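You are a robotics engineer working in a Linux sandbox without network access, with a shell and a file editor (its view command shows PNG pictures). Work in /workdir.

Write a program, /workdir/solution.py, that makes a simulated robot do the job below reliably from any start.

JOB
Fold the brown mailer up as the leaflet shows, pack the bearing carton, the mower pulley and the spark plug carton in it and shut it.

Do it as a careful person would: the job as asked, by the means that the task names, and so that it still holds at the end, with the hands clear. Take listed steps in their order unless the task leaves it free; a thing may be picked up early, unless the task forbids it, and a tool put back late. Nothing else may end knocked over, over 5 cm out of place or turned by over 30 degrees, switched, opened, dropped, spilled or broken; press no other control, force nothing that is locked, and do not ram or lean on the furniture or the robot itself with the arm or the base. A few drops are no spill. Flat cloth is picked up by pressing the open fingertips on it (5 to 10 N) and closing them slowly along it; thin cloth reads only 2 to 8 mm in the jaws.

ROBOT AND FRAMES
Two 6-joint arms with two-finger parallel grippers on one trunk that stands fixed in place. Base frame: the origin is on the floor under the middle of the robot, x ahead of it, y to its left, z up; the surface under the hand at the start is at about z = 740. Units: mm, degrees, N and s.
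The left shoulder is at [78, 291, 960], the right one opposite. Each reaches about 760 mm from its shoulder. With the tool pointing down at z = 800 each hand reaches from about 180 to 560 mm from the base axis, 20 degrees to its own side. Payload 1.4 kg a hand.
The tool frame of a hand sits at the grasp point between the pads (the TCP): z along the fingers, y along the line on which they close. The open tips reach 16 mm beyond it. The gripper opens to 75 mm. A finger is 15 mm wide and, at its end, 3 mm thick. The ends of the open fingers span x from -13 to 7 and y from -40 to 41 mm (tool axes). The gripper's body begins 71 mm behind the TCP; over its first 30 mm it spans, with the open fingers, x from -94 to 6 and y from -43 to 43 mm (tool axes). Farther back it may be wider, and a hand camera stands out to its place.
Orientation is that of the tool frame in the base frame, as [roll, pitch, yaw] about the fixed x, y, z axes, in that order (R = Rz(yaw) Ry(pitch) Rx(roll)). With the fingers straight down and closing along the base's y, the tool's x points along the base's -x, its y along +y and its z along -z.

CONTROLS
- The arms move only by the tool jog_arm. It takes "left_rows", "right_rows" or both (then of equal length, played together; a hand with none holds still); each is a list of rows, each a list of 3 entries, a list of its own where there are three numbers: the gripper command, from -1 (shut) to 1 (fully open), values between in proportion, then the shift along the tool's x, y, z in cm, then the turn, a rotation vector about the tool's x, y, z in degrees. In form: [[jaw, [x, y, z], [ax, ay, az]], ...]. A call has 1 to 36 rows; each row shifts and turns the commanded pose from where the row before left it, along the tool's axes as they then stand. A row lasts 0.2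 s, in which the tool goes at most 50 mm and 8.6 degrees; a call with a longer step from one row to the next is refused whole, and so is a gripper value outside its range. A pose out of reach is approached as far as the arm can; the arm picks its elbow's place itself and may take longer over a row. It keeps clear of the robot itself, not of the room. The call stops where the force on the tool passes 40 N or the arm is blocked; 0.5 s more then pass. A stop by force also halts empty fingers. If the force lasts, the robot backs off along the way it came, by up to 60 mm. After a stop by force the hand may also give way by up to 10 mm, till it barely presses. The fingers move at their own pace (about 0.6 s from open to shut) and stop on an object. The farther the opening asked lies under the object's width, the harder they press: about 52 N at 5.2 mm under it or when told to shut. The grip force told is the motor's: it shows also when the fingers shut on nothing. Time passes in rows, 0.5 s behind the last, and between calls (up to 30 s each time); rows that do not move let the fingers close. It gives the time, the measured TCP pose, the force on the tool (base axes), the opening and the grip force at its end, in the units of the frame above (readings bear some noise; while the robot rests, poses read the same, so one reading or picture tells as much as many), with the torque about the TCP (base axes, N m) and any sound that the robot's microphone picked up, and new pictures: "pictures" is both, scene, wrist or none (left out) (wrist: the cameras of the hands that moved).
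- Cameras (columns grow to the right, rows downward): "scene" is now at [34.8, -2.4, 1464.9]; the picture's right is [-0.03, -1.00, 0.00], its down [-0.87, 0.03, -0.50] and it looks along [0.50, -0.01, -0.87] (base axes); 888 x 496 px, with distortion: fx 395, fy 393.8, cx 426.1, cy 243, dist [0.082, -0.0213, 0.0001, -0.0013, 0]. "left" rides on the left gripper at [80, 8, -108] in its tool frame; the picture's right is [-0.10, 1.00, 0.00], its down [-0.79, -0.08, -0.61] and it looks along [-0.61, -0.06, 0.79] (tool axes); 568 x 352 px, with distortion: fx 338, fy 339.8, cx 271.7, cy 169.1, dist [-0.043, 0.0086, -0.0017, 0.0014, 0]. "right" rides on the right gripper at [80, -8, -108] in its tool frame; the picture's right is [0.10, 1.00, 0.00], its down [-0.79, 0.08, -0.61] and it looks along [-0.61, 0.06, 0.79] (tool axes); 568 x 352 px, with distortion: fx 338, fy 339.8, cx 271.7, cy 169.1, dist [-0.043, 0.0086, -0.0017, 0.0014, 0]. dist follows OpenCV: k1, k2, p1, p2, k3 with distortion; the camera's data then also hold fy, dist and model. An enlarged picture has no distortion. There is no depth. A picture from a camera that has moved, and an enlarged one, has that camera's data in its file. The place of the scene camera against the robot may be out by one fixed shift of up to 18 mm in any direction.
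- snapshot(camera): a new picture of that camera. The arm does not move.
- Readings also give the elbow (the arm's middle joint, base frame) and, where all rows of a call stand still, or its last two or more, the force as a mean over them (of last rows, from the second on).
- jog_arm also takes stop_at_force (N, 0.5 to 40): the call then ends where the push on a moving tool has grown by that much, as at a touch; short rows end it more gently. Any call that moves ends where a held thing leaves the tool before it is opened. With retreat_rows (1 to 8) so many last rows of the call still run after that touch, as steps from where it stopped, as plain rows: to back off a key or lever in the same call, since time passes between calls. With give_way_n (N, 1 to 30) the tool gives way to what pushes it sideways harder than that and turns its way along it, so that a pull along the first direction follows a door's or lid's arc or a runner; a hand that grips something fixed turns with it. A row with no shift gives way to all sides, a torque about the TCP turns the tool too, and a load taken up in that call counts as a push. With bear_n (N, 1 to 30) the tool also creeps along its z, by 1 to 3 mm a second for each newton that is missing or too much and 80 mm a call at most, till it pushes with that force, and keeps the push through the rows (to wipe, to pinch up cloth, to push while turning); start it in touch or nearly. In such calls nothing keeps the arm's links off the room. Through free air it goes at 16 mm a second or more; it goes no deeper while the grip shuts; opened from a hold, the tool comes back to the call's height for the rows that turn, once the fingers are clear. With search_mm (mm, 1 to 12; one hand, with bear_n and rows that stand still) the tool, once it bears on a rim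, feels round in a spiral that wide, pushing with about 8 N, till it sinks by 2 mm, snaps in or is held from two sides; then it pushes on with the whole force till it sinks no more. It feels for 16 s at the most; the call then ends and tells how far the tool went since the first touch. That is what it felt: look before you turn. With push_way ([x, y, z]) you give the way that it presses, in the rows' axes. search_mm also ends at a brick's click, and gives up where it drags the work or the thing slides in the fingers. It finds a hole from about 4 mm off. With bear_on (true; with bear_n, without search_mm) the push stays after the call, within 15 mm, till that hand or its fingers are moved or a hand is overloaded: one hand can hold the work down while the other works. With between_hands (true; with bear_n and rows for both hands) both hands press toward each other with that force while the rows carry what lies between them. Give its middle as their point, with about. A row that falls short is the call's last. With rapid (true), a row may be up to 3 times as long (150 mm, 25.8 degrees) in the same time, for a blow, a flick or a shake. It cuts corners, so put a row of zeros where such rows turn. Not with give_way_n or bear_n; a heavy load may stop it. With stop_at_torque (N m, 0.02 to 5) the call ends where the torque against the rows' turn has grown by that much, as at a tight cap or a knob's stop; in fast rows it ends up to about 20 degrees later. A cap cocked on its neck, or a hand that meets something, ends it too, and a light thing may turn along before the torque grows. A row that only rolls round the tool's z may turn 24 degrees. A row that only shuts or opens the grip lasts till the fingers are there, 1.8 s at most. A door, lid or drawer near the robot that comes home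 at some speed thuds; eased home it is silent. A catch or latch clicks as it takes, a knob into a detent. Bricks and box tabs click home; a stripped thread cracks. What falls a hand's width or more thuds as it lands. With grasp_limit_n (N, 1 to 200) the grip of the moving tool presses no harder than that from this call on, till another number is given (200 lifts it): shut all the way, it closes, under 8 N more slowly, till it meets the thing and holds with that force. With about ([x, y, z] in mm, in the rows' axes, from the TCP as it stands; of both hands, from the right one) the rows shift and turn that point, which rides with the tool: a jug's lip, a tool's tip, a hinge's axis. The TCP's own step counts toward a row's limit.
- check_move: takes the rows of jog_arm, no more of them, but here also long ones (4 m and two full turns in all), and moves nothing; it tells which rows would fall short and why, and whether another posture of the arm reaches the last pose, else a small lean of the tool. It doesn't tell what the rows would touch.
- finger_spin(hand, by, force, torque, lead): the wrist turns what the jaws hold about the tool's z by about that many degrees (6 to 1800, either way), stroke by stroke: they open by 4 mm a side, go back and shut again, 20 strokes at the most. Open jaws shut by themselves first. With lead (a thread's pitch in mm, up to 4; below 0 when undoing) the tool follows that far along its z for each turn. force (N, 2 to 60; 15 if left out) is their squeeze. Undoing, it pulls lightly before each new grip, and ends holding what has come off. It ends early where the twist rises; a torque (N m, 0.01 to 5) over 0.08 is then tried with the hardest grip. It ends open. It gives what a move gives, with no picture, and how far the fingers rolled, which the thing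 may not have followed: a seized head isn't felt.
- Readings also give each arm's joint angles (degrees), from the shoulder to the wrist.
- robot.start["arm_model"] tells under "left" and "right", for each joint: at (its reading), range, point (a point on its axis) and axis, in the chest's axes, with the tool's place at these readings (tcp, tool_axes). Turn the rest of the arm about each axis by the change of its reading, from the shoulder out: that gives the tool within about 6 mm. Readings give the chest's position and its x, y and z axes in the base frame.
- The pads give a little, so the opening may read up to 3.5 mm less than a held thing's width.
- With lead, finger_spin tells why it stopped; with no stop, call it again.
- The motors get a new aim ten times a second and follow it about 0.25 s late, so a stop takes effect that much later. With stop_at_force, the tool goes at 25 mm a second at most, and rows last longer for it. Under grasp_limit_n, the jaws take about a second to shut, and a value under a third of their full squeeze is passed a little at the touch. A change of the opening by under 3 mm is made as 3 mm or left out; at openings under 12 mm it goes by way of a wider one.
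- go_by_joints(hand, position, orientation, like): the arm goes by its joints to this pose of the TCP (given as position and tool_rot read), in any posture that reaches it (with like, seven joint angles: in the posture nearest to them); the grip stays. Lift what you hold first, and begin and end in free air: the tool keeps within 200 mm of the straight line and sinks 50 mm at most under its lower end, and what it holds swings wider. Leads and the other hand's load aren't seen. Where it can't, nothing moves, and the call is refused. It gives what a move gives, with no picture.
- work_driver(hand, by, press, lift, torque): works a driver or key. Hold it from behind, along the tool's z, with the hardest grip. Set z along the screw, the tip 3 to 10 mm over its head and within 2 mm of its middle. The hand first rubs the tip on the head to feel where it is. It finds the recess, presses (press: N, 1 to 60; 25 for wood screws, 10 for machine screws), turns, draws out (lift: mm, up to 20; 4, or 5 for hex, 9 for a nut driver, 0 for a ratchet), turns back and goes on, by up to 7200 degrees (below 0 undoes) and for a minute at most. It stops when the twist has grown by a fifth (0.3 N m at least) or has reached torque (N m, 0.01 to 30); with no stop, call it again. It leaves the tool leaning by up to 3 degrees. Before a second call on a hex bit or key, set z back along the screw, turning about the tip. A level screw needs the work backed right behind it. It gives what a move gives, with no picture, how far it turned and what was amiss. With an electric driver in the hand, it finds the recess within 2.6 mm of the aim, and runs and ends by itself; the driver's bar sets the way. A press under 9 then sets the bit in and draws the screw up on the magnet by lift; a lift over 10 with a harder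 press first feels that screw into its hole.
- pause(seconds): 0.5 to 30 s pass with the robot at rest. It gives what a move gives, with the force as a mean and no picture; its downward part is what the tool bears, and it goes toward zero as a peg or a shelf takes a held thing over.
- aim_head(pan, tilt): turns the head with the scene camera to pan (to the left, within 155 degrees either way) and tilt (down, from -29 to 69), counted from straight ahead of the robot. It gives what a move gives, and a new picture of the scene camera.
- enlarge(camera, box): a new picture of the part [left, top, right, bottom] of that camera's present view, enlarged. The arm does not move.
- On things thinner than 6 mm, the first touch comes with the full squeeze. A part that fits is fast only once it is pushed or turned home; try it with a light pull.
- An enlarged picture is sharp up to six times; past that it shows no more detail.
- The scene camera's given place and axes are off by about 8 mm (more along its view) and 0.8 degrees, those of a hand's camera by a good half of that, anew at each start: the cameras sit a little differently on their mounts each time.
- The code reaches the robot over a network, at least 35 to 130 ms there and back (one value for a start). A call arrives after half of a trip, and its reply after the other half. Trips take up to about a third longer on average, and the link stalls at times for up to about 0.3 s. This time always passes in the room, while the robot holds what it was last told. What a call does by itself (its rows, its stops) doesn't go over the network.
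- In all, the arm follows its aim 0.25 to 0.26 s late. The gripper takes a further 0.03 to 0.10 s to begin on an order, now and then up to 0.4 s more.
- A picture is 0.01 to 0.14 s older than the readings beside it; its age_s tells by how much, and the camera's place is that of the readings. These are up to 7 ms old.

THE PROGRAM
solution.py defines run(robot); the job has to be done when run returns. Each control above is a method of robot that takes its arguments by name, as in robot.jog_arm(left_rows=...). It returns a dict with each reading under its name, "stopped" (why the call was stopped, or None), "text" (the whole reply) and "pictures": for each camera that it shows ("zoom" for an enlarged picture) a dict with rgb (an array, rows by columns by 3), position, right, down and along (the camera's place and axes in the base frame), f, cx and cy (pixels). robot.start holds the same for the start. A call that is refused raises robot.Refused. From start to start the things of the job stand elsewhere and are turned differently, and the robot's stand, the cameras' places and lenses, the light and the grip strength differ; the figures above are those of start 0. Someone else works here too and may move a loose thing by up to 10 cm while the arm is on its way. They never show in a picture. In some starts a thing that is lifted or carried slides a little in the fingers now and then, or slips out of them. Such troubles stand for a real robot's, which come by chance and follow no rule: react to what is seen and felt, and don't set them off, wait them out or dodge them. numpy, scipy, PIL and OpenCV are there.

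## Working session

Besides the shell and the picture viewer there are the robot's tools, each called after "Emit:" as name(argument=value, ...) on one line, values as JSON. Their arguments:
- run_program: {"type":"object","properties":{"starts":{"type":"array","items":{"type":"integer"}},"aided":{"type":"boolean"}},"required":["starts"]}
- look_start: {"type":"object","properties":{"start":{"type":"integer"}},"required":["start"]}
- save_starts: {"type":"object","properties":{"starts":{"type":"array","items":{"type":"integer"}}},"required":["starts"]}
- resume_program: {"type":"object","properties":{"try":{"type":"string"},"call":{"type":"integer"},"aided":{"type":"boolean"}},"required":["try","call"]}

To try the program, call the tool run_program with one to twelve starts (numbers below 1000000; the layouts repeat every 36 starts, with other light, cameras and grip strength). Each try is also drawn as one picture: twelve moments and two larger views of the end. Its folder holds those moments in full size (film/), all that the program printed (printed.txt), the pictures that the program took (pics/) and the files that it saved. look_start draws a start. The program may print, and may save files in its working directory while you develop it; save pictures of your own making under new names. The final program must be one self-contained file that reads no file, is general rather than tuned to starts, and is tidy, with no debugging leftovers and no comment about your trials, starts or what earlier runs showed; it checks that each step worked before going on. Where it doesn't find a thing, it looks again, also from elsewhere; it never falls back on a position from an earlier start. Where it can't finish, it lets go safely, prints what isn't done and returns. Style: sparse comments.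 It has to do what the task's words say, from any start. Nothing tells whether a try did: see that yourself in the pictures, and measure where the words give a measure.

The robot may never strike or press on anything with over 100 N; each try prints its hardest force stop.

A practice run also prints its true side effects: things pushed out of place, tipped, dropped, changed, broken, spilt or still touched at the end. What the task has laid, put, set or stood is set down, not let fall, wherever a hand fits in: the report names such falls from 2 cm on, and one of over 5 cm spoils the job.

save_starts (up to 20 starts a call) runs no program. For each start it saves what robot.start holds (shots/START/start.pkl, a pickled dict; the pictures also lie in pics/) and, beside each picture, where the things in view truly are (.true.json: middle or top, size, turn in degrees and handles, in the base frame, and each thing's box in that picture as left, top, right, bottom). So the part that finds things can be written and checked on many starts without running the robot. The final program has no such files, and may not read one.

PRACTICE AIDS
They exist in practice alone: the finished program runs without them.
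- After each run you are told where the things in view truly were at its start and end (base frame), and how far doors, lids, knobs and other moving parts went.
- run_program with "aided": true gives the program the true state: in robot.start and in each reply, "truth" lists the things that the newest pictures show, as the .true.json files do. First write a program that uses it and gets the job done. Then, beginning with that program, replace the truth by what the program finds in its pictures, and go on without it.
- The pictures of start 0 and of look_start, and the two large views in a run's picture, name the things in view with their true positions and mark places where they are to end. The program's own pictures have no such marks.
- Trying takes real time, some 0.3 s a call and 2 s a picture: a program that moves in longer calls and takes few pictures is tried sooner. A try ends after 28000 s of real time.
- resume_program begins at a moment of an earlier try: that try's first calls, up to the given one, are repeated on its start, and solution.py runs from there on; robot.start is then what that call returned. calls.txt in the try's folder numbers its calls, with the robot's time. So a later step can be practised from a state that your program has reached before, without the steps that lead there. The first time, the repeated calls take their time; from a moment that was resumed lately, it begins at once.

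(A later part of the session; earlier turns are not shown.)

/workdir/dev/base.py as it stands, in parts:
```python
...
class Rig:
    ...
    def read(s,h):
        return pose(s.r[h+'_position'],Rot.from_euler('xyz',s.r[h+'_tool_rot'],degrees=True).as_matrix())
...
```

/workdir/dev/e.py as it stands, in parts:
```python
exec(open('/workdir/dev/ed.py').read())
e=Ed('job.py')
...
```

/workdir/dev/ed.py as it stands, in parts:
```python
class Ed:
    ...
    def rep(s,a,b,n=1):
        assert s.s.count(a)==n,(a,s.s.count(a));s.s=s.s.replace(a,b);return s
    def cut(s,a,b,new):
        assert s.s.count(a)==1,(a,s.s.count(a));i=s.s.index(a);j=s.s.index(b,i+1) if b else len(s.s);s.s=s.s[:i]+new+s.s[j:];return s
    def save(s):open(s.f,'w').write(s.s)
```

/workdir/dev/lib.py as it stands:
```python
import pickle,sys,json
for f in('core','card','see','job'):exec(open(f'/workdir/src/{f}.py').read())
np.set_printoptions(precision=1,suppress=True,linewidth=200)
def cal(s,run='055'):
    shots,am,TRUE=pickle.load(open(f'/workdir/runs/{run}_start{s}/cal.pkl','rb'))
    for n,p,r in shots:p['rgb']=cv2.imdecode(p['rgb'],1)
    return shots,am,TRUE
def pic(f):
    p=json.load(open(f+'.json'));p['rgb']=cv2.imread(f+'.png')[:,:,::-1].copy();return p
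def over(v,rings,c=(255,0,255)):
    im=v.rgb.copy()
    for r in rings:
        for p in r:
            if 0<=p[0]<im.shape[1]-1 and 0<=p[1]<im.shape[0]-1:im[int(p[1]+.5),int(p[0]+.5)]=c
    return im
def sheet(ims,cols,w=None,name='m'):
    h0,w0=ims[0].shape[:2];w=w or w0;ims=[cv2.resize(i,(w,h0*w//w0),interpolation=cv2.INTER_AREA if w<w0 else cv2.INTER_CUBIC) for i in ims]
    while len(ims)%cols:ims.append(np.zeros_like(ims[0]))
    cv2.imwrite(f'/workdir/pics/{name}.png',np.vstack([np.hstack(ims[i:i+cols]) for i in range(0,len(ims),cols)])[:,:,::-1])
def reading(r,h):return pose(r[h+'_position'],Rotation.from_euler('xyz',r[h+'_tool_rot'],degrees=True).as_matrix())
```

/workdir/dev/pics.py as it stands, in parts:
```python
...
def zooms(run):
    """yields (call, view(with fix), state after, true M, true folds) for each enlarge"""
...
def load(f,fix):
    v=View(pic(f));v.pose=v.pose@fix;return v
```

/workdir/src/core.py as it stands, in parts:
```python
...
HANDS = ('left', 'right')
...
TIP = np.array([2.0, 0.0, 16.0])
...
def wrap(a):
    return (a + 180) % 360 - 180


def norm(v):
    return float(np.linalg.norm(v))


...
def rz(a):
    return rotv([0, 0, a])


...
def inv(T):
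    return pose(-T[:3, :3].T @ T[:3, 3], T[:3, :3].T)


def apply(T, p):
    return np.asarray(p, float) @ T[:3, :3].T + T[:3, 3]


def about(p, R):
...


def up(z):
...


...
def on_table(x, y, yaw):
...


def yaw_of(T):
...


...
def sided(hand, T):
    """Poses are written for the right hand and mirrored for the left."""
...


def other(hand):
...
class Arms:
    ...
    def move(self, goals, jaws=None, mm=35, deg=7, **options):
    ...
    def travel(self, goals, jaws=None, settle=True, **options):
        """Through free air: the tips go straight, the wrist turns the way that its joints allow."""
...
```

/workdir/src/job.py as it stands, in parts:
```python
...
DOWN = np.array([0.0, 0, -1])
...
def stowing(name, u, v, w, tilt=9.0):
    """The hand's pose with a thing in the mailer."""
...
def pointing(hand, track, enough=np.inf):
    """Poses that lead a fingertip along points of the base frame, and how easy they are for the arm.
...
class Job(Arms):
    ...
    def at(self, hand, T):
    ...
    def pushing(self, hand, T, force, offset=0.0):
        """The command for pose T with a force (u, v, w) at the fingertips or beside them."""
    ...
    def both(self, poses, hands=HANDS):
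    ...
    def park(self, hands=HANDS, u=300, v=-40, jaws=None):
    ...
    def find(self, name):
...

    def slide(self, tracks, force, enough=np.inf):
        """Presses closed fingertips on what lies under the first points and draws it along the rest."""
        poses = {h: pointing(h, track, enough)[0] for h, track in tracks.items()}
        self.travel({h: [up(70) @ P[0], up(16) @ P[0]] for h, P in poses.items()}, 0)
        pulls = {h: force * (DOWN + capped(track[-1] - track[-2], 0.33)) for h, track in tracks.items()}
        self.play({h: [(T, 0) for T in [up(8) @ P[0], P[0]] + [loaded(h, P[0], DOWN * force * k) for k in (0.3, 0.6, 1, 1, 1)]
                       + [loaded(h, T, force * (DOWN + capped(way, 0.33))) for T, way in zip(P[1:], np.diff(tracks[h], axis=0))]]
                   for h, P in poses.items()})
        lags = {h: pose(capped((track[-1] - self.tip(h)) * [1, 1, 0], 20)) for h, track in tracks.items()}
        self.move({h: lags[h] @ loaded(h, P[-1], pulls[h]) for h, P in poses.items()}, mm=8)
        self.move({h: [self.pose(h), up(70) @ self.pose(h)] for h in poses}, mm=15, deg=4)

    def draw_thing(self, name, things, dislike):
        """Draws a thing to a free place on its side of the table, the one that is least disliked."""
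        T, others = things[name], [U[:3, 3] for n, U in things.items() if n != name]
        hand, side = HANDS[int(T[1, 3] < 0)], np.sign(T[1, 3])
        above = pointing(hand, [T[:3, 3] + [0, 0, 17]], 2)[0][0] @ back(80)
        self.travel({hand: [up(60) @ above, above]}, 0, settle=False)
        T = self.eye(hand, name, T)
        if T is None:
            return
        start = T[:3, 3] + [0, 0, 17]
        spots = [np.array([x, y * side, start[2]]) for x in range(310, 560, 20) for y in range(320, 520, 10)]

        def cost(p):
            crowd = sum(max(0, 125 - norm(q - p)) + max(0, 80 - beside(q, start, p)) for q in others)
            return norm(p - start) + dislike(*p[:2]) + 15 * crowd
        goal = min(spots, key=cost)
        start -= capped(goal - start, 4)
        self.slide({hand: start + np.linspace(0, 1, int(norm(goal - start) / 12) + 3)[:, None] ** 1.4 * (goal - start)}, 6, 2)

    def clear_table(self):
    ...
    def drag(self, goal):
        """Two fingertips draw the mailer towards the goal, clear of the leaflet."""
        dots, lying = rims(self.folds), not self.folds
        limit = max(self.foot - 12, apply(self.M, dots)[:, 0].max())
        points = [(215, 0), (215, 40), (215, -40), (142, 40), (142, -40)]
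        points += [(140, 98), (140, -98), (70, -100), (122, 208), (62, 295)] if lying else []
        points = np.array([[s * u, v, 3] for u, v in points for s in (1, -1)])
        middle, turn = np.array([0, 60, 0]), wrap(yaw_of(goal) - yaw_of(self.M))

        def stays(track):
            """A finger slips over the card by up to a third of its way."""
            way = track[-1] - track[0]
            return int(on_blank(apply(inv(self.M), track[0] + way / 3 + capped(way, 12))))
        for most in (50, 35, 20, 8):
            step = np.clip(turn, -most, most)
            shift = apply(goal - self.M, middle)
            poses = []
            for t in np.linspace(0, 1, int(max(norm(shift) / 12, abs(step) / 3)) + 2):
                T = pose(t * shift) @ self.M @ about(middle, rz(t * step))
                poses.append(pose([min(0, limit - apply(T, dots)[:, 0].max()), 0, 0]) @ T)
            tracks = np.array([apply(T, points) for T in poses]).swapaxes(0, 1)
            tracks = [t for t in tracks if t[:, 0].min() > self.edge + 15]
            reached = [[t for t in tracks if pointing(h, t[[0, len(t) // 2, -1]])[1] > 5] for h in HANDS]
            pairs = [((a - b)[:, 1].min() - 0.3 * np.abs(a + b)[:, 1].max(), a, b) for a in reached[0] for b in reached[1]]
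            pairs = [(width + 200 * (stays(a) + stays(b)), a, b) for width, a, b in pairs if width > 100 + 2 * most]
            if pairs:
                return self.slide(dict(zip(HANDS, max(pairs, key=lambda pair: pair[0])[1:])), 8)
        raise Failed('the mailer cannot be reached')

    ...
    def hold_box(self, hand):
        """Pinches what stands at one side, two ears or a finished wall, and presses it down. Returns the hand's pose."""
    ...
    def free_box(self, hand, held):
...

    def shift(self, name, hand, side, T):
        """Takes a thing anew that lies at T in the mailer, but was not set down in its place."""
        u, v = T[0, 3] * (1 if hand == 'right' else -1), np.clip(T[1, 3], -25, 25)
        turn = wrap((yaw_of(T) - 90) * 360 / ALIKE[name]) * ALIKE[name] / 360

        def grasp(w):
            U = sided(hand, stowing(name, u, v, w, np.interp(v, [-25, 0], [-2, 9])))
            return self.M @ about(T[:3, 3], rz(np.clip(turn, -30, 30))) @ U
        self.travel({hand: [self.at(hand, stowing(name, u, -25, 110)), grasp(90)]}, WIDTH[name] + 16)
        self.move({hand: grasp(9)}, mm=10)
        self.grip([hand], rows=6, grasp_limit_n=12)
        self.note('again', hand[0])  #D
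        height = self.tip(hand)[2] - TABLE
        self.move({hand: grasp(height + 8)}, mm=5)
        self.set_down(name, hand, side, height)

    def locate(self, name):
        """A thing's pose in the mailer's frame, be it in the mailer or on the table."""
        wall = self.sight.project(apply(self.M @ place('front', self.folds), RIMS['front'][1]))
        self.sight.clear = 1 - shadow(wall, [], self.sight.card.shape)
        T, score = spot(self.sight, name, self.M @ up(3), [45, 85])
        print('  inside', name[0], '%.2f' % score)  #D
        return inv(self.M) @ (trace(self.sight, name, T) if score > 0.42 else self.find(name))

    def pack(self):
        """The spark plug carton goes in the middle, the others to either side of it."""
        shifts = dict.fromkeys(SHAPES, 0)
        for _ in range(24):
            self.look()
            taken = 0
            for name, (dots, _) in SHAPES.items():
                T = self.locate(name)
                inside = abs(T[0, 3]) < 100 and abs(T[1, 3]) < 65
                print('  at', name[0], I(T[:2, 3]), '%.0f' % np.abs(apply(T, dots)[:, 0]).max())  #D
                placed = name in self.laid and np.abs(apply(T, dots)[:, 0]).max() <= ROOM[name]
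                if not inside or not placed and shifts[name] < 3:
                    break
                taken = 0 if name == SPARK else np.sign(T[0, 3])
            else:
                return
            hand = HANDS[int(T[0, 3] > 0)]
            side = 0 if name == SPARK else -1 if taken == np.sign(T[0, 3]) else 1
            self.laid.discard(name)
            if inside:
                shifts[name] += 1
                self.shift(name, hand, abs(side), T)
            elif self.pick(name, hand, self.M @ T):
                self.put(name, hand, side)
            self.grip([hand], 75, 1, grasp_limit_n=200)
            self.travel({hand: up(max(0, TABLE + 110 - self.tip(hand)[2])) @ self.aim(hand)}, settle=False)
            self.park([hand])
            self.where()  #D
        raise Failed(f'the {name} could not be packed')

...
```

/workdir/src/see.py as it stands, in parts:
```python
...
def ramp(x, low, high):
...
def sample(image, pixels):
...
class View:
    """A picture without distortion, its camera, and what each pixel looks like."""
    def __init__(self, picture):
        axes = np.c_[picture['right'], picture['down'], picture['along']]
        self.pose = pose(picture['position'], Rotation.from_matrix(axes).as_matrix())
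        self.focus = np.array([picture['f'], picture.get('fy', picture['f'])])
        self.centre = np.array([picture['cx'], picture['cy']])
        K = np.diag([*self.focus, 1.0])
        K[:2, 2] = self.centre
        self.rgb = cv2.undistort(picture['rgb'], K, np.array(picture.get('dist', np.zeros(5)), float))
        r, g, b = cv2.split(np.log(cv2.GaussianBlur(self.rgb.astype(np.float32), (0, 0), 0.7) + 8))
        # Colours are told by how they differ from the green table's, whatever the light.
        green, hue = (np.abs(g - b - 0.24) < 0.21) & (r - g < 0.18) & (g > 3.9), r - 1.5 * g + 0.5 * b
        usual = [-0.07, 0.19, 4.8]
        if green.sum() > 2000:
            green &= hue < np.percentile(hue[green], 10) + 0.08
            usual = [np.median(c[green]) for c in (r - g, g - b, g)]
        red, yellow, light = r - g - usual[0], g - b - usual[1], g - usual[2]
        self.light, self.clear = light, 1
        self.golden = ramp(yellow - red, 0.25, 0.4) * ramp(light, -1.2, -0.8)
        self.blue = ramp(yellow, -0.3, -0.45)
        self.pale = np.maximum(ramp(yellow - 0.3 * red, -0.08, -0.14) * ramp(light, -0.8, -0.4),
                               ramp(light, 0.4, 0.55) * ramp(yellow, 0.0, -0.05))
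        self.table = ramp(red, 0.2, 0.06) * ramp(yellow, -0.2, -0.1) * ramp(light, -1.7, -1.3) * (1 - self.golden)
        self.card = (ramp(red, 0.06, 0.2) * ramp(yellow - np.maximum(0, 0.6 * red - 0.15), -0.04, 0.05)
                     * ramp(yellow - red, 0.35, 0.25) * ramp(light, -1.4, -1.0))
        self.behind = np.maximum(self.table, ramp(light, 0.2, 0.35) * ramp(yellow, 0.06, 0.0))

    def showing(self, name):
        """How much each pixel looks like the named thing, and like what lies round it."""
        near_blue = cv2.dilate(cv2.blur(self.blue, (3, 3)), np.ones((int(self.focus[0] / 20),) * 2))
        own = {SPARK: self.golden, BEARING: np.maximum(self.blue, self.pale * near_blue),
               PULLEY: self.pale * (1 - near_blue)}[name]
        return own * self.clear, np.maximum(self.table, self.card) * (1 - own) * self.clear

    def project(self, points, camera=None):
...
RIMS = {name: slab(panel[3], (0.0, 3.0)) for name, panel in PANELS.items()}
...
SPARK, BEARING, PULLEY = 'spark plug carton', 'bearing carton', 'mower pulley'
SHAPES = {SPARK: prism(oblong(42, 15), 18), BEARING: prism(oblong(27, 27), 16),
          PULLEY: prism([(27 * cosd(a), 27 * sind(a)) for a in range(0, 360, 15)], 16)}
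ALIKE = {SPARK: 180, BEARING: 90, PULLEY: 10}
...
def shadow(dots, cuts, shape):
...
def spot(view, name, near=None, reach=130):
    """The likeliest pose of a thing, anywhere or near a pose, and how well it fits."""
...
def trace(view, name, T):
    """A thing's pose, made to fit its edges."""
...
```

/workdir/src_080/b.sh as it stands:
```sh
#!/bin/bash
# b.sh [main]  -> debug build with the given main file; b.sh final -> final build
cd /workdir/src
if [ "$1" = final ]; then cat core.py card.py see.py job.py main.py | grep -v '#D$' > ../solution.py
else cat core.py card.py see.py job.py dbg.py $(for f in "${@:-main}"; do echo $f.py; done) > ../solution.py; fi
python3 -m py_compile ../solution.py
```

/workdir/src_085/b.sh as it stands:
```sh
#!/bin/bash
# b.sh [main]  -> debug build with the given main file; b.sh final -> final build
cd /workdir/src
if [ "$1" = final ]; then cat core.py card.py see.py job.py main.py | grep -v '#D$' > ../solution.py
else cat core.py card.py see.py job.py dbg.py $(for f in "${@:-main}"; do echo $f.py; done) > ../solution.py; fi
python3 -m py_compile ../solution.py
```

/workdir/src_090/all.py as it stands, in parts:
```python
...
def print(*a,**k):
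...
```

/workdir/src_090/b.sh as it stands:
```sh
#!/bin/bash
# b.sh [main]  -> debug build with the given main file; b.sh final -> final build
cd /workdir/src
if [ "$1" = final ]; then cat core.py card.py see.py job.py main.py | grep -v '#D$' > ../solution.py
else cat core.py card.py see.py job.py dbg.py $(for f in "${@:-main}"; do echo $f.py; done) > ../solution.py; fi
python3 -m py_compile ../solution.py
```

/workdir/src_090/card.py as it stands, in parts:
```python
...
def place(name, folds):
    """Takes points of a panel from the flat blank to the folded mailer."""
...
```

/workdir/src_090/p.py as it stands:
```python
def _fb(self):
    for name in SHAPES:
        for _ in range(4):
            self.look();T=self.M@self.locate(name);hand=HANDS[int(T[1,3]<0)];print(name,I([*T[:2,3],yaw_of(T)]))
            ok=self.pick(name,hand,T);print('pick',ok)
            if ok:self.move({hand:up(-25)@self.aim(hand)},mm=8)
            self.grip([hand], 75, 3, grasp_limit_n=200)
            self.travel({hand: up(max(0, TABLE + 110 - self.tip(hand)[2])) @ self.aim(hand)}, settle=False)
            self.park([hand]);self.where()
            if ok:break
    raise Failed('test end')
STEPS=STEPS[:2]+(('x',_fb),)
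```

```bash
cd /workdir; python3 - <<'E'
exec(open('/workdir/dev/ed.py').read())
e=Ed('job.py')
e.rep("""    def slide(self, tracks, force, enough=np.inf):
        \"\"\"Presses closed fingertips on what lies under the first points and draws it along the rest.\"\"\"
        poses = {h: pointing(h, track, enough)[0] for h, track in tracks.items()}
""","""    def slide(self, poses, force):
        \"\"\"Presses closed fingertips on what lies under the first poses and draws it along the rest.\"\"\"
        tracks = {h: np.array([apply(T, TIP) for T in P]) for h, P in poses.items()}
""")
e.rep("""        self.slide({hand: start + np.linspace(0, 1, int(norm(goal - start) / 12) + 3)[:, None] ** 1.4 * (goal - start)}, 6, 2)
""","""        track = start + np.linspace(0, 1, int(norm(goal - start) / 12) + 3)[:, None] ** 1.4 * (goal - start)
        self.slide({hand: pointing(hand, track, 2)[0]}, 6)
""")
e.rep("""                return self.slide(dict(zip(HANDS, max(pairs, key=lambda pair: pair[0])[1:])), 8)
""","""                _, *best = max(pairs, key=lambda pair: pair[0])
                return self.slide({h: pointing(h, track)[0] for h, track in zip(HANDS, best)}, 8)
""")
e.cut("        u, v = T[0, 3] * (1 if hand == 'right' else -1), np.clip(T[1, 3], -25, 25)","        self.travel({hand: [self.at(hand, stowing(name, u, -25, 110))","""        u, v = T[0, 3] * (1 if hand == 'right' else -1), T[1, 3]
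        turn = wrap((yaw_of(T) - 90) * 360 / ALIKE[name]) * ALIKE[name] / 360
        if name != SPARK and abs(v) > 14:
            track = np.linspace([u, 0.8 * v, 20], [min(u, 54), 2, 20], 8)
            return self.slide(self.both([stowing(name, *p, 0) for p in track], [hand]), 5)

        def grasp(w):
            return self.M @ about(T[:3, 3], rz(np.clip(turn, -30, 30))) @ sided(hand, stowing(name, u, v, w, 5))
""")
e.rep("shifts[name] < 3","shifts[name] < 6")
e.save()
E
sed -i 's/^LAID=/STOP=4;LAID=/' src/p.py; src/b.sh r main p all
```

```text
(no output)
```

Emit:
resume_program(try="090_start31", call=470, aided=true)

```text
start 31: the program ran to its end; ended at 1028 s after 114 calls; force stops 0; side effects: spares bearing was dropped, not set down; bearing carton was let fall 8 cm into its place; picture: runs/098_start31/film.png
truly, at the start (base frame, mm): brown mailer middle [373.0, 25.0, 741.0], turned -37.0 degrees; bearing carton middle [322.0, 375.0, 748.0], turned 141.0 degrees; brown mailer inside top [375.0, 28.0, 743.0], turned -37.0 degrees; mower pulley middle [301.0, -269.0, 748.0], turned -42.0 degrees; spark plug carton middle [382.0, 455.0, 749.0], turned 171.0 degrees; brown mailer left lid wing middle [396.0, 258.0, 741.0], turned to 0.0 degrees (shut 90.0, open 0.0); brown mailer left back ear middle [325.0, 185.0, 741.0], turned to 0.0 degrees (shut 90.0, open 0.0); brown mailer front wall middle [313.0, -55.0, 741.0], turned to 0.0 degrees (shut 90.0, open 0.0); brown mailer left front ear middle [206.0, 28.0, 741.0], turned to -0.0 degrees (shut 90.0, open 0.0); brown mailer lid middle [493.0, 183.0, 741.0], turned to 0.0 degrees (shut 90.0, open 0.0); brown mailer back wall middle [434.0, 105.0, 741.0], turned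 to -0.0 degrees (shut 90.0, open 0.0); brown mailer left outer wall middle [260.0, 111.0, 741.0], turned to 0.0 degrees (shut 90.0, open 0.0); brown mailer left wall top middle [230.0, 133.0, 741.0], turned to 0.0 degrees (shut 90.0, open 0.0); brown mailer left inner wall middle [202.0, 155.0, 741.0], turned to 0.0 degrees (shut 90.0, open 0.0); brown mailer right front ear middle [421.0, -135.0, 741.0], turned to -0.0 degrees (shut 90.0, open 0.0); brown mailer tuck flap middle [550.0, 259.0, 741.0], turned to -0.0 degrees (shut 90.0, open 0.0)
truly, at the end (base frame, mm): brown mailer middle [505.0, -110.0, 741.0], turned -122.0 degrees; bearing carton middle [517.0, -40.0, 751.0], turned 56.0 degrees; brown mailer inside top [509.0, -112.0, 743.0], turned -122.0 degrees; mower pulley middle [486.0, -149.0, 751.0], turned -26.0 degrees; spark plug carton middle [499.0, -107.0, 752.0], turned 147.0 degrees; brown mailer right lid wing middle [499.0, -250.0, 875.0], turned to 0.1 degrees (shut 90.0, open 0.0); brown mailer right wall top middle [449.0, -199.0, 809.0], turned to 89.3 degrees (shut 90.0, open 0.0); brown mailer right outer wall middle [448.0, -201.0, 775.0], turned to 89.6 degrees (shut 90.0, open 0.0); brown mailer right front ear middle [418.0, -179.0, 774.0], turned to 89.6 degrees (shut 90.0, open 0.0); brown mailer tuck flap middle [567.0, -148.0, 968.0], turned to 0.0 degrees (shut 90.0, open 0.0); brown mailer lid middle [564.0, -146.0, 873.0], turned to -1.2 degrees (shut 90.0, open 0.0); brown mailer back wall middle [562.0, -145.0, 775.0], turned to 89.3 degrees (shut 90.0, open 0.0); brown mailer front wall middle [449.0, -74.0, 775.0], turned to 89.4 degrees (shut 90.0, open 0.0)
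truly, parts that move: brown mailer left lid wing turns from 90 (shut) to 0 (open) degrees: 0 at the start, -0.5 to 0 on the way, -0.5 at the end; brown mailer left back ear turns from 90 (shut) to 0 (open) degrees: 0 at the start, 0 to 89.6 on the way, 89.6 at the end; brown mailer front wall turns from 90 (shut) to 0 (open) degrees: 0 at the start, 0 to 89.4 on the way, 89.4 at the end; brown mailer left front ear turns from 90 (shut) to 0 (open) degrees: -0 at the start, -0 to 89.6 on the way, 89.6 at the end; brown mailer lid turns from 90 (shut) to 0 (open) degrees: 0 at the start, -3.4 to 0 on the way, -1.2 at the end; brown mailer back wall turns from 90 (shut) to 0 (open) degrees: -0 at the start, -0 to 89.3 on the way, 89.3 at the end; brown mailer left outer wall turns from 90 (shut) to 0 (open) degrees: 0 at the start, 0 to 89.6 on the way, 89.6 at the end; brown mailer left wall top turns from 90 (shut) to 0 (open) degrees: 0 at the start, 0 to 93.4 on the way, 93.4 at the end
FAILED in packing the mower pulley was not found
```

```bash
cd /workdir; grep -v "^  saw" runs/098_start31/log.txt | cut -c1-170 | head -50
```

```text
left lag [ 1.3  0.7 -3.3] (3.5963154861770184, 0.46149575310529045)
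right lag [-1.   0.6 -0.7] (1.3231215036706205, 0.5650185421627351)
== x #58 868s (11,4,0,0/0) lfe=90 li=86 lo=90 lt=93 rbe=90 rfe=90 ri=90 ro=90 rt=89
  inside s 0.66
  at s 2,-5 18
  inside b 0.53
  at b -65,-28 93
  items spark 2,-5,12 bearing -67,-28,11 mower 448,-104,8
  inside s 0.64
  at s 2,-5 17
  inside b 0.49
  at b -65,-27 93
  items spark 3,-6,12 bearing -65,-28,11 mower 445,-75,8
  inside s 0.65
  at s 3,-5 19
  inside b 0.48
  at b -65,-27 93
  items spark 2,-6,12 bearing -66,-27,11 mower 438,-67,8
  inside s 0.64
  at s 3,-6 19
  inside b 0.46
  at b -65,-27 93
  items spark 3,-6,12 bearing -66,-28,11 mower 432,-38,8
  inside s 0.61
  at s 2,-6 19
  inside b 0.47
  at b -65,-27 94
  anchor l 10,1 1,0 38,66,25,77,78,-63
  items spark 3,-6,12 bearing -65,-28,11 mower 423,-6,8
  inside s 0.63
  at s 2,-7 19
  inside b 0.46
  at b -65,-27 92
  items spark 2,-7,12 bearing -66,-27,11 mower 408,37,8
  inside s 0.61
  at s 2,-6 19
  inside b 0.47
  at b -65,-26 93
  inside m 0.20
  spot m 312,-476 0.78
  at m 407,39 434
  eye m -1,0 0.78
got #133 991s (1,1,0,0/0) R[407,37,4 e-1,-2,-1 w53] back=89 front=89 lbe=90
over #140 999s (2,1,0,0/0) R[58,4,90 e0,0,0 w53]
slid #145 1003s (1,1,0,0/0) R[44,5,11 e2,1,0 w53]
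down #147 1004s (1,1,0,0/0) R[42,5,10 e2,2,5 w53]
  items spark 1,-7,12 bearing -66,-27,11 mower 43,5,11
  inside s 0.54
  at s 0,-6 16
  inside b 0.47
```

```bash
cd /workdir; python3 - <<'E'
exec(open('/workdir/dev/ed.py').read())
e=Ed('job.py')
e.rep("""            track = np.linspace([u, 0.8 * v, 20], [min(u, 54), 2, 20], 8)
            return self.slide(self.both([stowing(name, *p, 0) for p in track], [hand]), 5)
""","""            return self.draw_in(name, hand, u, v)
""")
e.rep("""    def shift(self, name""","""    def draw_in(self, name, hand, u, v):
        \"\"\"A fingertip draws a thing away from the walls while the other hand holds the mailer.\"\"\"
        holder, track = other(hand), np.linspace([u, 0.8 * v, 20], [min(u, 54), 8, 20], 8)
        held = self.hold_box(holder)
        self.move({holder: self.pushing(holder, held, 10 * DOWN)}, mm=6)
        self.slide(self.both([stowing(name, *p, 0) for p in track], [hand]), 5)
        self.free_box(holder, held)
        self.park([holder])

    def shift(self, name""")
e.save()
E
src/b.sh r main p all
```

```text
(no output)
```

Emit:
resume_program(try="090_start31", call=470, aided=true)

```text
start 31: the program ran to its end; ended at 960 s after 75 calls; force stops 0; side effects: none; picture: runs/099_start31/film.png
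truly, at the start (base frame, mm): brown mailer middle [373.0, 25.0, 741.0], turned -37.0 degrees; bearing carton middle [322.0, 375.0, 748.0], turned 141.0 degrees; brown mailer inside top [375.0, 28.0, 743.0], turned -37.0 degrees; mower pulley middle [301.0, -269.0, 748.0], turned -42.0 degrees; spark plug carton middle [382.0, 455.0, 749.0], turned 171.0 degrees; brown mailer left lid wing middle [396.0, 258.0, 741.0], turned to 0.0 degrees (shut 90.0, open 0.0); brown mailer left back ear middle [325.0, 185.0, 741.0], turned to 0.0 degrees (shut 90.0, open 0.0); brown mailer front wall middle [313.0, -55.0, 741.0], turned to 0.0 degrees (shut 90.0, open 0.0); brown mailer left front ear middle [206.0, 28.0, 741.0], turned to -0.0 degrees (shut 90.0, open 0.0); brown mailer lid middle [493.0, 183.0, 741.0], turned to 0.0 degrees (shut 90.0, open 0.0); brown mailer back wall middle [434.0, 105.0, 741.0], turned to -0.0 degrees (shut 90.0, open 0.0); brown mailer left outer wall middle [260.0, 111.0, 741.0], turned to 0.0 degrees (shut 90.0, open 0.0); brown mailer left wall top middle [230.0, 133.0, 741.0], turned to 0.0 degrees (shut 90.0, open 0.0); brown mailer left inner wall middle [202.0, 155.0, 741.0], turned to 0.0 degrees (shut 90.0, open 0.0); brown mailer right front ear middle [421.0, -135.0, 741.0], turned to -0.0 degrees (shut 90.0, open 0.0); brown mailer tuck flap middle [550.0, 259.0, 741.0], turned to -0.0 degrees (shut 90.0, open 0.0)
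truly, at the end (base frame, mm): brown mailer middle [410.0, -16.0, 741.0], turned -89.0 degrees; bearing carton middle [413.0, 30.0, 751.0], turned 90.0 degrees; brown mailer inside top [414.0, -16.0, 743.0], turned -89.0 degrees; mower pulley middle [415.0, -60.0, 751.0], turned 6.0 degrees; spark plug carton middle [405.0, -17.0, 752.0], turned -180.0 degrees; brown mailer right lid wing middle [480.0, -137.0, 875.0], turned to 0.1 degrees (shut 90.0, open 0.0); brown mailer right wall top middle [411.0, -121.0, 809.0], turned to 89.0 degrees (shut 90.0, open 0.0); brown mailer left lid wing middle [478.0, 107.0, 875.0], turned to -0.5 degrees (shut 90.0, open 0.0); brown mailer right front ear middle [374.0, -122.0, 774.0], turned to 89.6 degrees (shut 90.0, open 0.0); brown mailer right outer wall middle [411.0, -125.0, 775.0], turned to 89.6 degrees (shut 90.0, open 0.0); brown mailer left wall top middle [408.0, 89.0, 808.0], turned to 93.4 degrees (shut 90.0, open 0.0); brown mailer right inner wall middle [411.0, -117.0, 776.0], turned to 90.4 degrees (shut 90.0, open 0.0); brown mailer right back ear middle [448.0, -121.0, 774.0], turned to 89.6 degrees (shut 90.0, open 0.0); brown mailer left front ear middle [372.0, 89.0, 774.0], turned to 89.6 degrees (shut 90.0, open 0.0); brown mailer left outer wall middle [408.0, 93.0, 775.0], turned to 89.6 degrees (shut 90.0, open 0.0); brown mailer left inner wall middle [408.0, 85.0, 775.0], turned to 86.0 degrees (shut 90.0, open 0.0)
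truly, parts that move: brown mailer left lid wing turns from 90 (shut) to 0 (open) degrees: 0 at the start, -0.5 to 0 on the way, -0.5 at the end; brown mailer left back ear turns from 90 (shut) to 0 (open) degrees: 0 at the start, 0 to 89.6 on the way, 89.6 at the end; brown mailer front wall turns from 90 (shut) to 0 (open) degrees: 0 at the start, 0 to 89.4 on the way, 89.4 at the end; brown mailer left front ear turns from 90 (shut) to 0 (open) degrees: -0 at the start, -0 to 89.6 on the way, 89.6 at the end; brown mailer lid turns from 90 (shut) to 0 (open) degrees: 0 at the start, -6.7 to 0 on the way, -0.6 at the end; brown mailer back wall turns from 90 (shut) to 0 (open) degrees: -0 at the start, -0 to 89.4 on the way, 89.1 at the end; brown mailer left outer wall turns from 90 (shut) to 0 (open) degrees: 0 at the start, 0 to 89.6 on the way, 89.6 at the end; brown mailer left wall top turns from 90 (shut) to 0 (open) degrees: 0 at the start, 0 to 93.4 on the way, 93.4 at the end
stopped before the flap
```

```bash
cd /workdir; grep -v "^  saw" runs/099_start31/log.txt | cut -c1-170 | head -50
```

```text
left lag [ 1.3  0.7 -3.3] (3.5963154861770184, 0.46149575310529045)
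right lag [-1.   0.6 -0.7] (1.3231215036706205, 0.5650185421627351)
== x #58 868s (11,4,0,0/0) lfe=90 li=86 lo=90 lt=93 rbe=90 rfe=90 ri=90 ro=90 rt=89
  inside s 0.66
  at s 2,-5 18
  inside b 0.53
  at b -65,-28 93
astride #66 876s (2,0,1,0/0) R[107,7,22 e2,0,-1 w9] back=89 front=89
  items spark 2,-5,12 bearing -53,0,11 mower 458,-98,8
  inside s 0.67
  at s 2,-5 17
  inside b 0.84
  at b -53,0 81
again #86 913s (0,-1,0,0/0) L[-52,0,9 e1,0,0 w55] lbe=90
slid #89 915s (0,0,0,0/0) L[-51,-1,10 e-9,-5,-2 w55]
down #91 917s (1,0,0,0/0) L[-41,4,10 e-6,-4,3 w55]
  items spark 2,-5,12 bearing -46,4,11 mower 457,-98,8
  inside s 0.64
  at s 3,-5 19
  inside b 0.75
  at b -46,4 73
  inside m 0.18
  spot m 312,-476 0.78
  at m 458,-94 485
  eye m -2,0 0.77
got #106 935s (1,0,0,0/0) R[457,-95,3 e-1,1,-2 w54]
over #113 944s (1,0,0,0/0) R[57,4,91 e-1,0,1 w54]
slid #118 948s (1,0,0,0/0) R[43,5,11 e1,1,1 w54]
down #120 949s (1,0,0,0/0) R[43,4,11 e1,1,6 w54]
  items spark 1,-5,12 bearing -46,4,11 mower 44,4,11
  inside s 0.56
  at s 2,-5 17
  inside b 0.76
  at b -46,5 73
  inside m 0.45
  at m 44,5 71
== packing #128 959s (1,0,0,0/0)
final {'rw': 0, 'lw': 0, 'rt': 89, 'lt': 93, 'rfe': 90, 'ro': 90, 'ri': 90, 'lfe': 90, 'lo': 90, 'rbe': 90, 'li': 86, 'lid': -1, 'back': 89, 'front': 89, 'tuck': -1, 'lbe
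  items spark 1,-5,12 bearing -46,4,11 mower 44,4,11
```

```bash
cd /workdir; cat > dev/m1.py <<'E'
exec(open('/workdir/dev/lib.py').read())
import glob
ims=[]
for r,k in (('099_start31',-1),('098_start31',None),('096_start22',None)):
    fs=sorted(glob.glob(f'/workdir/runs/{r}/pics/*zoom*.png'))
    if r.startswith('098'):f=fs[-4]
    elif r.startswith('096'):f=fs[12]
    else:f=fs[k]
    print(f);v=View(pic(f[:-4]));o,a=v.showing(PULLEY)
    h=lambda im:cv2.resize(im,(480,480*im.shape[0]//im.shape[1]))[-300:] if 480*im.shape[0]//im.shape[1]>=300 else cv2.resize(im,(480,300))
    ims+=[h(v.rgb),h(np.uint8(255*np.dstack([o,a,v.blue])))]
sheet(ims,2)
E
python3 dev/m1.py
```

```text
/workdir/runs/099_start31/pics/595_zoom.png
/workdir/runs/098_start31/pics/622_zoom.png
/workdir/runs/096_start22/pics/639_zoom.png
```

View /workdir/pics/m.png

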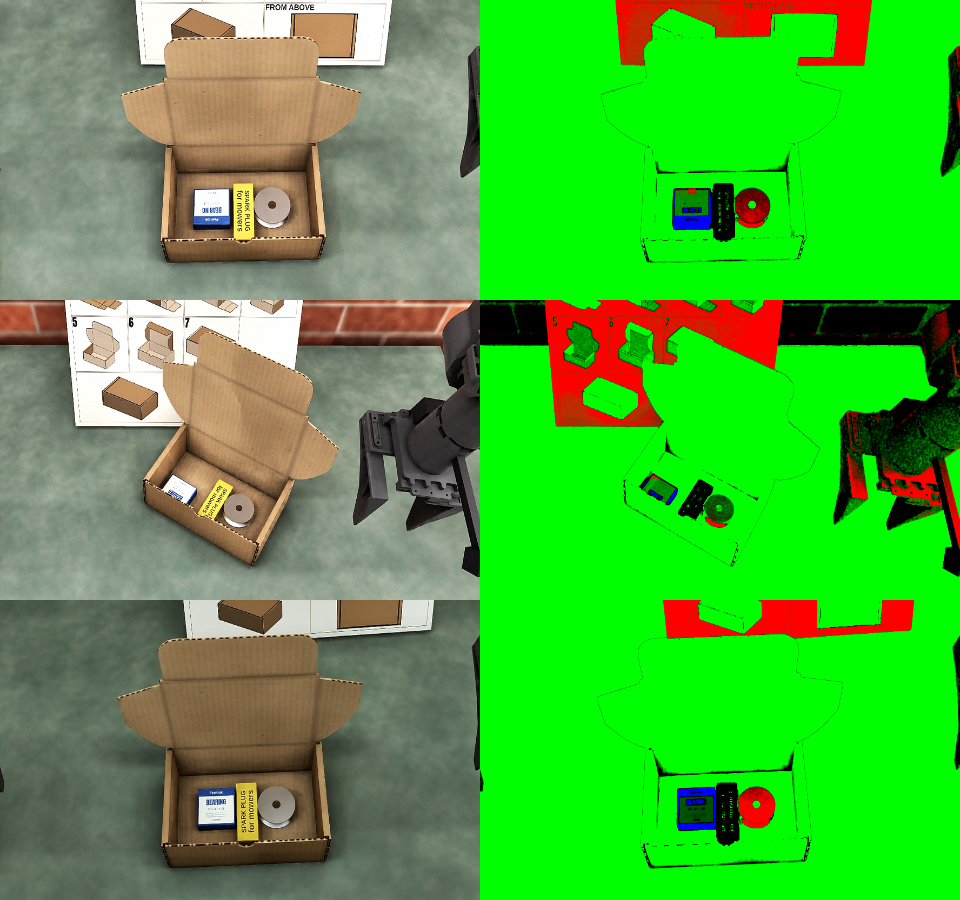

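```bash
cd /workdir; cat dev/pics.py; ls runs | grep -E "^08[05]" | tr '\n' ' '
```

```text
exec(open('/workdir/dev/lib.py').read())
import glob
NM={'front wall':'front','back wall':'back','lid':'lid','tuck flap':'tuck'}
for _s in HANDS:NM.update({_s+' front ear':_s+' front ear',_s+' back ear':_s+' back ear',_s+' lid wing':_s+' wing',_s+' outer wall':_s+' outer',_s+' wall top':_s+' top',_s+' inner wall':_s+' inner'})
def zooms(run):
    """yields (call, view(with fix), state after, true M, true folds) for each enlarge"""
    LOG,ST=pickle.load(open(f'/workdir/runs/{run}/log.pkl','rb'))
    fs=sorted([f for f in glob.glob(f'/workdir/runs/{run}/pics/*.png') if not f.split('/')[-1].startswith('000')],key=lambda f:int(f.split('/')[-1].split('_')[0]))
    calls=[i for i,e in enumerate(LOG) if e['name'] in('snapshot','enlarge','aim_head')]
    S=pickle.loads(ST[max(ST)][1])
    for i,f in zip(calls[::-1],fs[::-1]):
        e=LOG[i]
        if e['name']!='enlarge' or i<30 or i+1>=len(LOG):continue
        T=e['truth'];m=T['brown mailer']
        yield i+1,f[:-4],S['fix'],LOG[i+1],S['gauge']@on_table(*m['centre'][:2],m['yaw']),{NM[k]:t['now'] for k,t in T.items() if k in NM}
def load(f,fix):
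    v=View(pic(f));v.pose=v.pose@fix;return v
080_start51 080_start55 080_start72 080_start73 080_start74 080_start75 080_start77 080_start80 080_start83 080_start84 080_start85 080_start90 085_start108 085_start109 085_start110 085_start112 085_start113 085_start114 085_start115 085_start117 085_start118 085_start120 085_start121 085_start90 
```

```bash
cd /workdir; cat > dev/m2.py <<'E'
exec(open('/workdir/dev/pics.py').read())
import os
def chroma(v):
    r, g, b = cv2.split(np.log(cv2.GaussianBlur(v.rgb.astype(np.float32), (0, 0), 0.7) + 8))
    green, hue = (np.abs(g - b - 0.24) < 0.21) & (r - g < 0.18) & (g > 3.9), r - 1.5 * g + 0.5 * b
    green &= hue < np.percentile(hue[green], 10) + 0.08
    usual = [np.median(c[green]) for c in (r - g, g - b, g)]
    return r - g - usual[0], g - b - usual[1], g - usual[2]
DATA=[]
for run in sorted(os.listdir('/workdir/runs')):
    if run[:3] not in('080','085','079'):continue
    got={}
    for n,f,fix,e,M,F in zooms(run):
        t=e['truth']
        if not all(k in t for k in SHAPES) or e['folds'].get('left inner',0)<90 or e['folds'].get('tuck',0)>20:continue
        ins=tuple(abs(apply(inv(on_table(*t['brown mailer']['centre'][:2],t['brown mailer']['yaw'])),t[k]['centre'])[0])<100 for k in SHAPES)
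        if min(e['pose'][h][2,3] for h in HANDS)<900:continue
        if ins not in got:got[ins]=(f,fix,e['M'],e['folds'],{k:apply(inv(on_table(*t['brown mailer']['centre'][:2],t['brown mailer']['yaw'])),t[k]['centre']) for k in SHAPES},ins,run)
    DATA+=got.values()
    if (True,)*3 in got:
        f,fix,M,_,P,_,_=got[(True,)*3];v=load(f,fix);R,Y,L=chroma(v)
        a=np.linspace(0,6.28,40);top=np.concatenate([P[PULLEY]+np.c_[r*np.cos(a),r*np.sin(a),8+0*a] for r in(12,20)])
        fl=np.linspace([-90,48,3],[90,48,3],60);lid=np.linspace([-80,64,35],[80,64,35],60)
        o=run[4:]
        for p in top,fl,lid:
            px=v.project(apply(M,p));r,y,l=[sample(c,px) for c in(R,Y,L)]
            o+=' | r%.2f y%.2f l%.2f q%.2f/%.2f'%(np.median(r),np.median(y),np.median(l),*np.percentile(y-.3*r,[10,90]))
        print(o)
pickle.dump(DATA,open('/workdir/dev/inside.pkl','wb'));print(len(DATA))
E
python3 dev/m2.py
```

```text
start39 | r0.19 y-0.06 l0.16 q-0.13/-0.10 | r0.35 y0.20 l-0.33 q0.01/0.42 | r0.37 y0.23 l-0.23 q0.10/0.13
start40 | r0.15 y-0.10 l0.18 q-0.15/-0.14 | r0.30 y0.18 l-0.06 q-0.10/0.50 | r0.40 y0.27 l-0.57 q0.13/0.16
start42 | r0.18 y-0.09 l0.11 q-0.15/-0.13 | r0.33 y0.19 l-0.11 q0.05/0.40 | r0.42 y0.30 l-0.60 q0.15/0.19
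start43 | r0.12 y-0.15 l0.35 q-0.19/-0.18 | r0.33 y0.19 l-0.09 q0.03/0.41 | r0.45 y0.34 l-0.81 q0.18/0.23
start45 | r0.13 y-0.11 l0.26 q-0.16/-0.15 | r0.32 y0.18 l-0.18 q-0.07/0.44 | r0.41 y0.28 l-0.59 q0.14/0.19
start46 | r0.15 y-0.13 l0.30 q-0.18/-0.16 | r0.36 y0.20 l-0.10 q0.08/0.50 | r0.39 y0.25 l-0.49 q0.10/0.18
start49 | r0.15 y-0.13 l0.27 q-0.18/-0.17 | r0.35 y0.20 l-0.12 q0.07/0.54 | r0.43 y0.30 l-0.65 q0.15/0.21
start50 | r0.15 y-0.13 l0.28 q-0.18/-0.16 | r0.33 y0.19 l-0.07 q-0.05/0.37 | r0.44 y0.33 l-0.65 q0.17/0.24
start52 | r0.14 y-0.13 l0.17 q-0.17/-0.15 | r0.32 y0.19 l-0.11 q0.06/0.45 | r0.41 y0.28 l-0.65 q0.14/0.19
start53 | r0.17 y-0.11 l0.24 q-0.16/-0.14 | r0.36 y0.20 l-0.21 q-0.04/0.56 | r0.41 y0.28 l-0.59 q0.14/0.18
start51 | r0.13 y-0.13 l0.16 q-0.18/-0.16 | r0.30 y0.18 l-0.10 q-0.13/0.34 | r0.41 y0.30 l-0.67 q0.16/0.20
start55 | r0.20 y-0.05 l0.10 q-0.12/-0.09 | r0.36 y0.22 l-0.28 q0.01/0.56 | r0.37 y0.22 l-0.31 q0.10/0.15
start72 | r0.15 y-0.12 l0.25 q-0.17/-0.15 | r0.34 y0.20 l-0.12 q0.03/0.57 | r0.42 y0.29 l-0.62 q0.14/0.18
start73 | r0.16 y-0.10 l0.19 q-0.16/-0.14 | r0.33 y0.21 l-0.26 q-0.17/0.48 | r0.39 y0.25 l-0.52 q0.10/0.16
start74 | r0.15 y-0.10 l0.18 q-0.15/-0.14 | r0.32 y0.19 l-0.13 q0.06/0.44 | r0.39 y0.26 l-0.49 q0.12/0.16
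start75 | r0.14 y-0.12 l0.12 q-0.16/-0.15 | r0.31 y0.19 l-0.13 q0.01/0.47 | r0.39 y0.27 l-0.59 q0.14/0.17
start77 | r0.18 y-0.10 l0.09 q-0.16/-0.14 | r0.36 y0.21 l-0.15 q0.09/0.57 | r0.39 y0.26 l-0.53 q0.11/0.19
start80 | r0.17 y-0.09 l0.18 q-0.16/-0.14 | r0.35 y0.20 l-0.13 q0.00/0.52 | r0.40 y0.27 l-0.53 q0.13/0.18
start83 | r0.19 y-0.07 l0.16 q-0.14/-0.12 | r0.36 y0.20 l-0.17 q0.08/0.58 | r0.40 y0.26 l-0.57 q0.12/0.16
start84 | r0.10 y-0.16 l0.35 q-0.19/-0.18 | r0.29 y0.19 l-0.03 q0.04/0.48 | r0.42 y0.31 l-0.81 q0.16/0.22
start85 | r0.15 y-0.12 l0.24 q-0.17/-0.15 | r0.36 y0.20 l-0.17 q0.02/0.31 | r0.39 y0.24 l-0.51 q0.09/0.16
start90 | r0.11 y-0.15 l0.34 q-0.19/-0.17 | r0.33 y0.20 l-0.08 q0.08/0.18 | r0.43 y0.29 l-0.76 q0.12/0.19
start108 | r0.17 y-0.11 l0.25 q-0.17/-0.15 | r0.35 y0.18 l-0.20 q0.02/0.54 | r0.41 y0.30 l-0.46 q0.14/0.25
start109 | r0.16 y-0.12 l0.20 q-0.18/-0.16 | r0.35 y0.19 l-0.14 q0.06/0.50 | r0.43 y0.29 l-0.63 q0.14/0.20
start110 | r0.14 y-0.13 l0.16 q-0.17/-0.16 | r0.33 y0.20 l-0.18 q-0.01/0.44 | r0.42 y0.29 l-0.71 q0.14/0.19
start112 | r0.14 y-0.12 l0.29 q-0.18/-0.16 | r0.33 y0.19 l-0.13 q0.05/0.51 | r0.43 y0.28 l-0.81 q0.13/0.18
start113 | r0.20 y-0.08 l0.16 q-0.15/-0.12 | r0.37 y0.22 l-0.20 q0.09/0.50 | r0.39 y0.23 l-0.43 q0.09/0.15
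start114 | r0.17 y-0.09 l0.17 q-0.15/-0.13 | r0.35 y0.20 l-0.17 q0.06/0.55 | r0.39 y0.26 l-0.48 q0.13/0.15
start115 | r0.15 y-0.13 l0.33 q-0.18/-0.16 | r0.36 y0.20 l-0.18 q0.08/0.44 | r0.42 y0.29 l-0.52 q0.15/0.18
start117 | r0.14 y-0.13 l0.25 q-0.18/-0.17 | r0.32 y0.19 l-0.05 q0.01/0.49 | r0.41 y0.28 l-0.65 q0.14/0.19
start118 | r0.13 y-0.14 l0.25 q-0.19/-0.17 | r0.29 y0.18 l-0.00 q-0.03/0.28 | r0.41 y0.28 l-0.64 q0.13/0.17
start121 | r0.15 y-0.11 l0.21 q-0.16/-0.14 | r0.33 y0.19 l-0.13 q0.06/0.47 | r0.43 y0.27 l-0.74 q0.12/0.17
start90 | r0.12 y-0.14 l0.30 q-0.18/-0.16 | r0.33 y0.19 l-0.08 q0.07/0.12 | r0.44 y0.29 l-0.73 q0.14/0.19
133
```

```bash
cd /workdir; python3 - <<'E'
exec(open('/workdir/dev/ed.py').read())
e=Ed('see.py')
e.rep("""        self.table = ramp(red, 0.2, 0.06)""","""        self.steely = ramp(yellow - 0.3 * red, 0.0, -0.05) * ramp(red, 0.06, 0.12) * ramp(light, -0.4, -0.1)
        self.table = ramp(red, 0.2, 0.06)""")
e.rep("PULLEY: self.pale * (1 - near_blue)}[name]","PULLEY: np.maximum(self.pale, self.steely) * (1 - near_blue)}[name]")
e.save()
E
cat > dev/m3.py <<'E'
exec(open('/workdir/dev/pics.py').read())
DATA=pickle.load(open('/workdir/dev/inside.pkl','rb'));S={}
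for f,fix,M,folds,P,ins,run in DATA:
    v=load(f,fix)
    wall=v.project(apply(M@place('front',folds),RIMS['front'][1]));v.clear=1-shadow(wall,[],v.card.shape)
    for mode in (1,0):
        if not mode:v.steely=0*v.steely
        for n,i in zip(SHAPES,ins):
            if not mode and n!=PULLEY:continue
            T,s=spot(v,n,M@up(3),[45,85]);e=norm((inv(M)@trace(v,n,T))[:2,3]-P[n][:2]) if i else 0
            S.setdefault((n,mode,bool(i)),[]).append((s,e))
for k in sorted(S):a=np.array(S[k]);print(k,len(a),' '.join('%.2f'%x for x in np.percentile(a[:,0],[0,10,50,90,100])),'err %.1f %.1f'%(np.median(a[:,1]),a[:,1].max()))
E
python3 dev/m3.py
```

```text
('bearing carton', 1, False) 67 0.07 0.08 0.11 0.18 0.19 err 0.0 0.0
('bearing carton', 1, True) 66 0.47 0.58 0.66 0.75 0.79 err 4.4 7.9
('mower pulley', 0, False) 100 0.08 0.10 0.21 0.28 0.35 err 0.0 0.0
('mower pulley', 0, True) 33 0.41 0.60 0.67 0.71 0.74 err 1.3 3.3
('mower pulley', 1, False) 100 0.08 0.10 0.21 0.28 0.35 err 0.0 0.0
('mower pulley', 1, True) 33 0.64 0.70 0.74 0.77 0.79 err 1.7 4.3
('spark plug carton', 1, False) 34 0.08 0.10 0.13 0.18 0.22 err 0.0 0.0
('spark plug carton', 1, True) 99 0.47 0.55 0.64 0.77 0.83 err 2.1 41.8
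```

```bash
cd /workdir; python3 - <<'E'
exec(open('/workdir/dev/ed.py').read())
e=Ed('job.py')
e.rep("""        return inv(self.M) @ (trace(self.sight, name, T) if score > 0.42 else self.find(name))
""","""        inside = score > (0.46 if name == PULLEY else 0.33)
        return inv(self.M) @ (trace(self.sight, name, T) if inside else self.find(name))
""")
e.save()
E
cat > dev/m3.py <<'E'
exec(open('/workdir/dev/pics.py').read())
DATA=pickle.load(open('/workdir/dev/inside.pkl','rb'));ims=[]
for f,fix,M,folds,P,ins,run in DATA:
    if not ins[0]:continue
    v=load(f,fix)
    wall=v.project(apply(M@place('front',folds),RIMS['front'][1]));v.clear=1-shadow(wall,[],v.card.shape)
    n=SPARK;T,s=spot(v,n,M@up(3),[45,85]);p=(inv(M)@trace(v,n,T))[:2,3];e=norm(p-P[n][:2])
    if e>7:print(run,ins,p,P[n],s);ims.append(cv2.resize(v.rgb,(480,400)))
sheet(ims[:2],2)
E
python3 dev/m3.py
```

```text
079_start40 (np.True_, np.False_, np.False_) [  0.8 -44.8] [ 1.1 -3.  12. ] 0.6203529834747314
079_start42 (np.True_, np.False_, np.False_) [-0.1  5. ] [ 1. -5. 12.] 0.6813102960586548
079_start43 (np.True_, np.True_, np.False_) [4.2 2.3] [ 1.9 -8.  12. ] 0.6819460988044739
079_start43 (np.True_, np.False_, np.False_) [2.1 2.1] [ 1.9 -8.  12. ] 0.7672886848449707
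079_start49 (np.True_, np.True_, np.False_) [2.  6.1] [ 0.9 -4.  12. ] 0.6819934844970703
079_start49 (np.True_, np.False_, np.False_) [-0.3  5. ] [ 0.9 -4.  12. ] 0.8013596534729004
079_start52 (np.True_, np.True_, np.False_) [2.1 4.9] [-0.2 -5.  12. ] 0.619915246963501
079_start52 (np.True_, np.False_, np.False_) [0.2 3.9] [-0.2 -5.  12. ] 0.7145819067955017
080_start74 (np.True_, np.True_, np.True_) [2.8 3. ] [ 2.1 -5.  12. ] 0.5409449934959412
080_start74 (np.True_, np.True_, np.False_) [3.8 5.9] [ 2.1 -5.  12. ] 0.6405725479125977
080_start74 (np.True_, np.False_, np.False_) [2.3 4.8] [ 2.1 -5.  12. ] 0.7525863647460938
080_start83 (np.True_, np.True_, np.False_) [3.2 7.2] [ 1. -2. 12.] 0.6914384365081787
080_start83 (np.True_, np.False_, np.False_) [0.6 6.9] [ 1. -2. 12.] 0.799224853515625
080_start84 (np.True_, np.True_, np.False_) [3.  3.7] [ 2.4 -4.8 12. ] 0.6337596774101257
080_start84 (np.True_, np.False_, np.False_) [2.  3.1] [ 2.4 -4.8 12. ] 0.7357588410377502
085_start108 (np.True_, np.True_, np.False_) [3.2 7.7] [ 1. -2. 12.] 0.631427526473999
085_start108 (np.True_, np.False_, np.False_) [0.5 7.7] [ 1. -2. 12.] 0.806018590927124
085_start112 (np.True_, np.True_, np.False_) [4.3 4.7] [ 3.3 -5.8 12. ] 0.6434932947158813
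085_start112 (np.True_, np.False_, np.False_) [2.9 4.6] [ 3.3 -5.8 12. ] 0.7276470065116882
```

```bash
cd /workdir; python3 - <<'E'
exec(open('/workdir/dev/ed.py').read())
e=Ed('job.py')
e.rep("""            return self.M @ about(T[:3, 3], rz(np.clip(turn, -30, 30))) @ sided(hand, stowing(name, u, v, w, 5))
""","""            U = sided(hand, stowing(name, u, np.clip(v, -15, 15), w, 5))
            return self.M @ about(T[:3, 3], rz(np.clip(turn, -30, 30))) @ U
""")
e.save()
E
src/b.sh main all; cp -r src src_100
```

```text
(no output)
```

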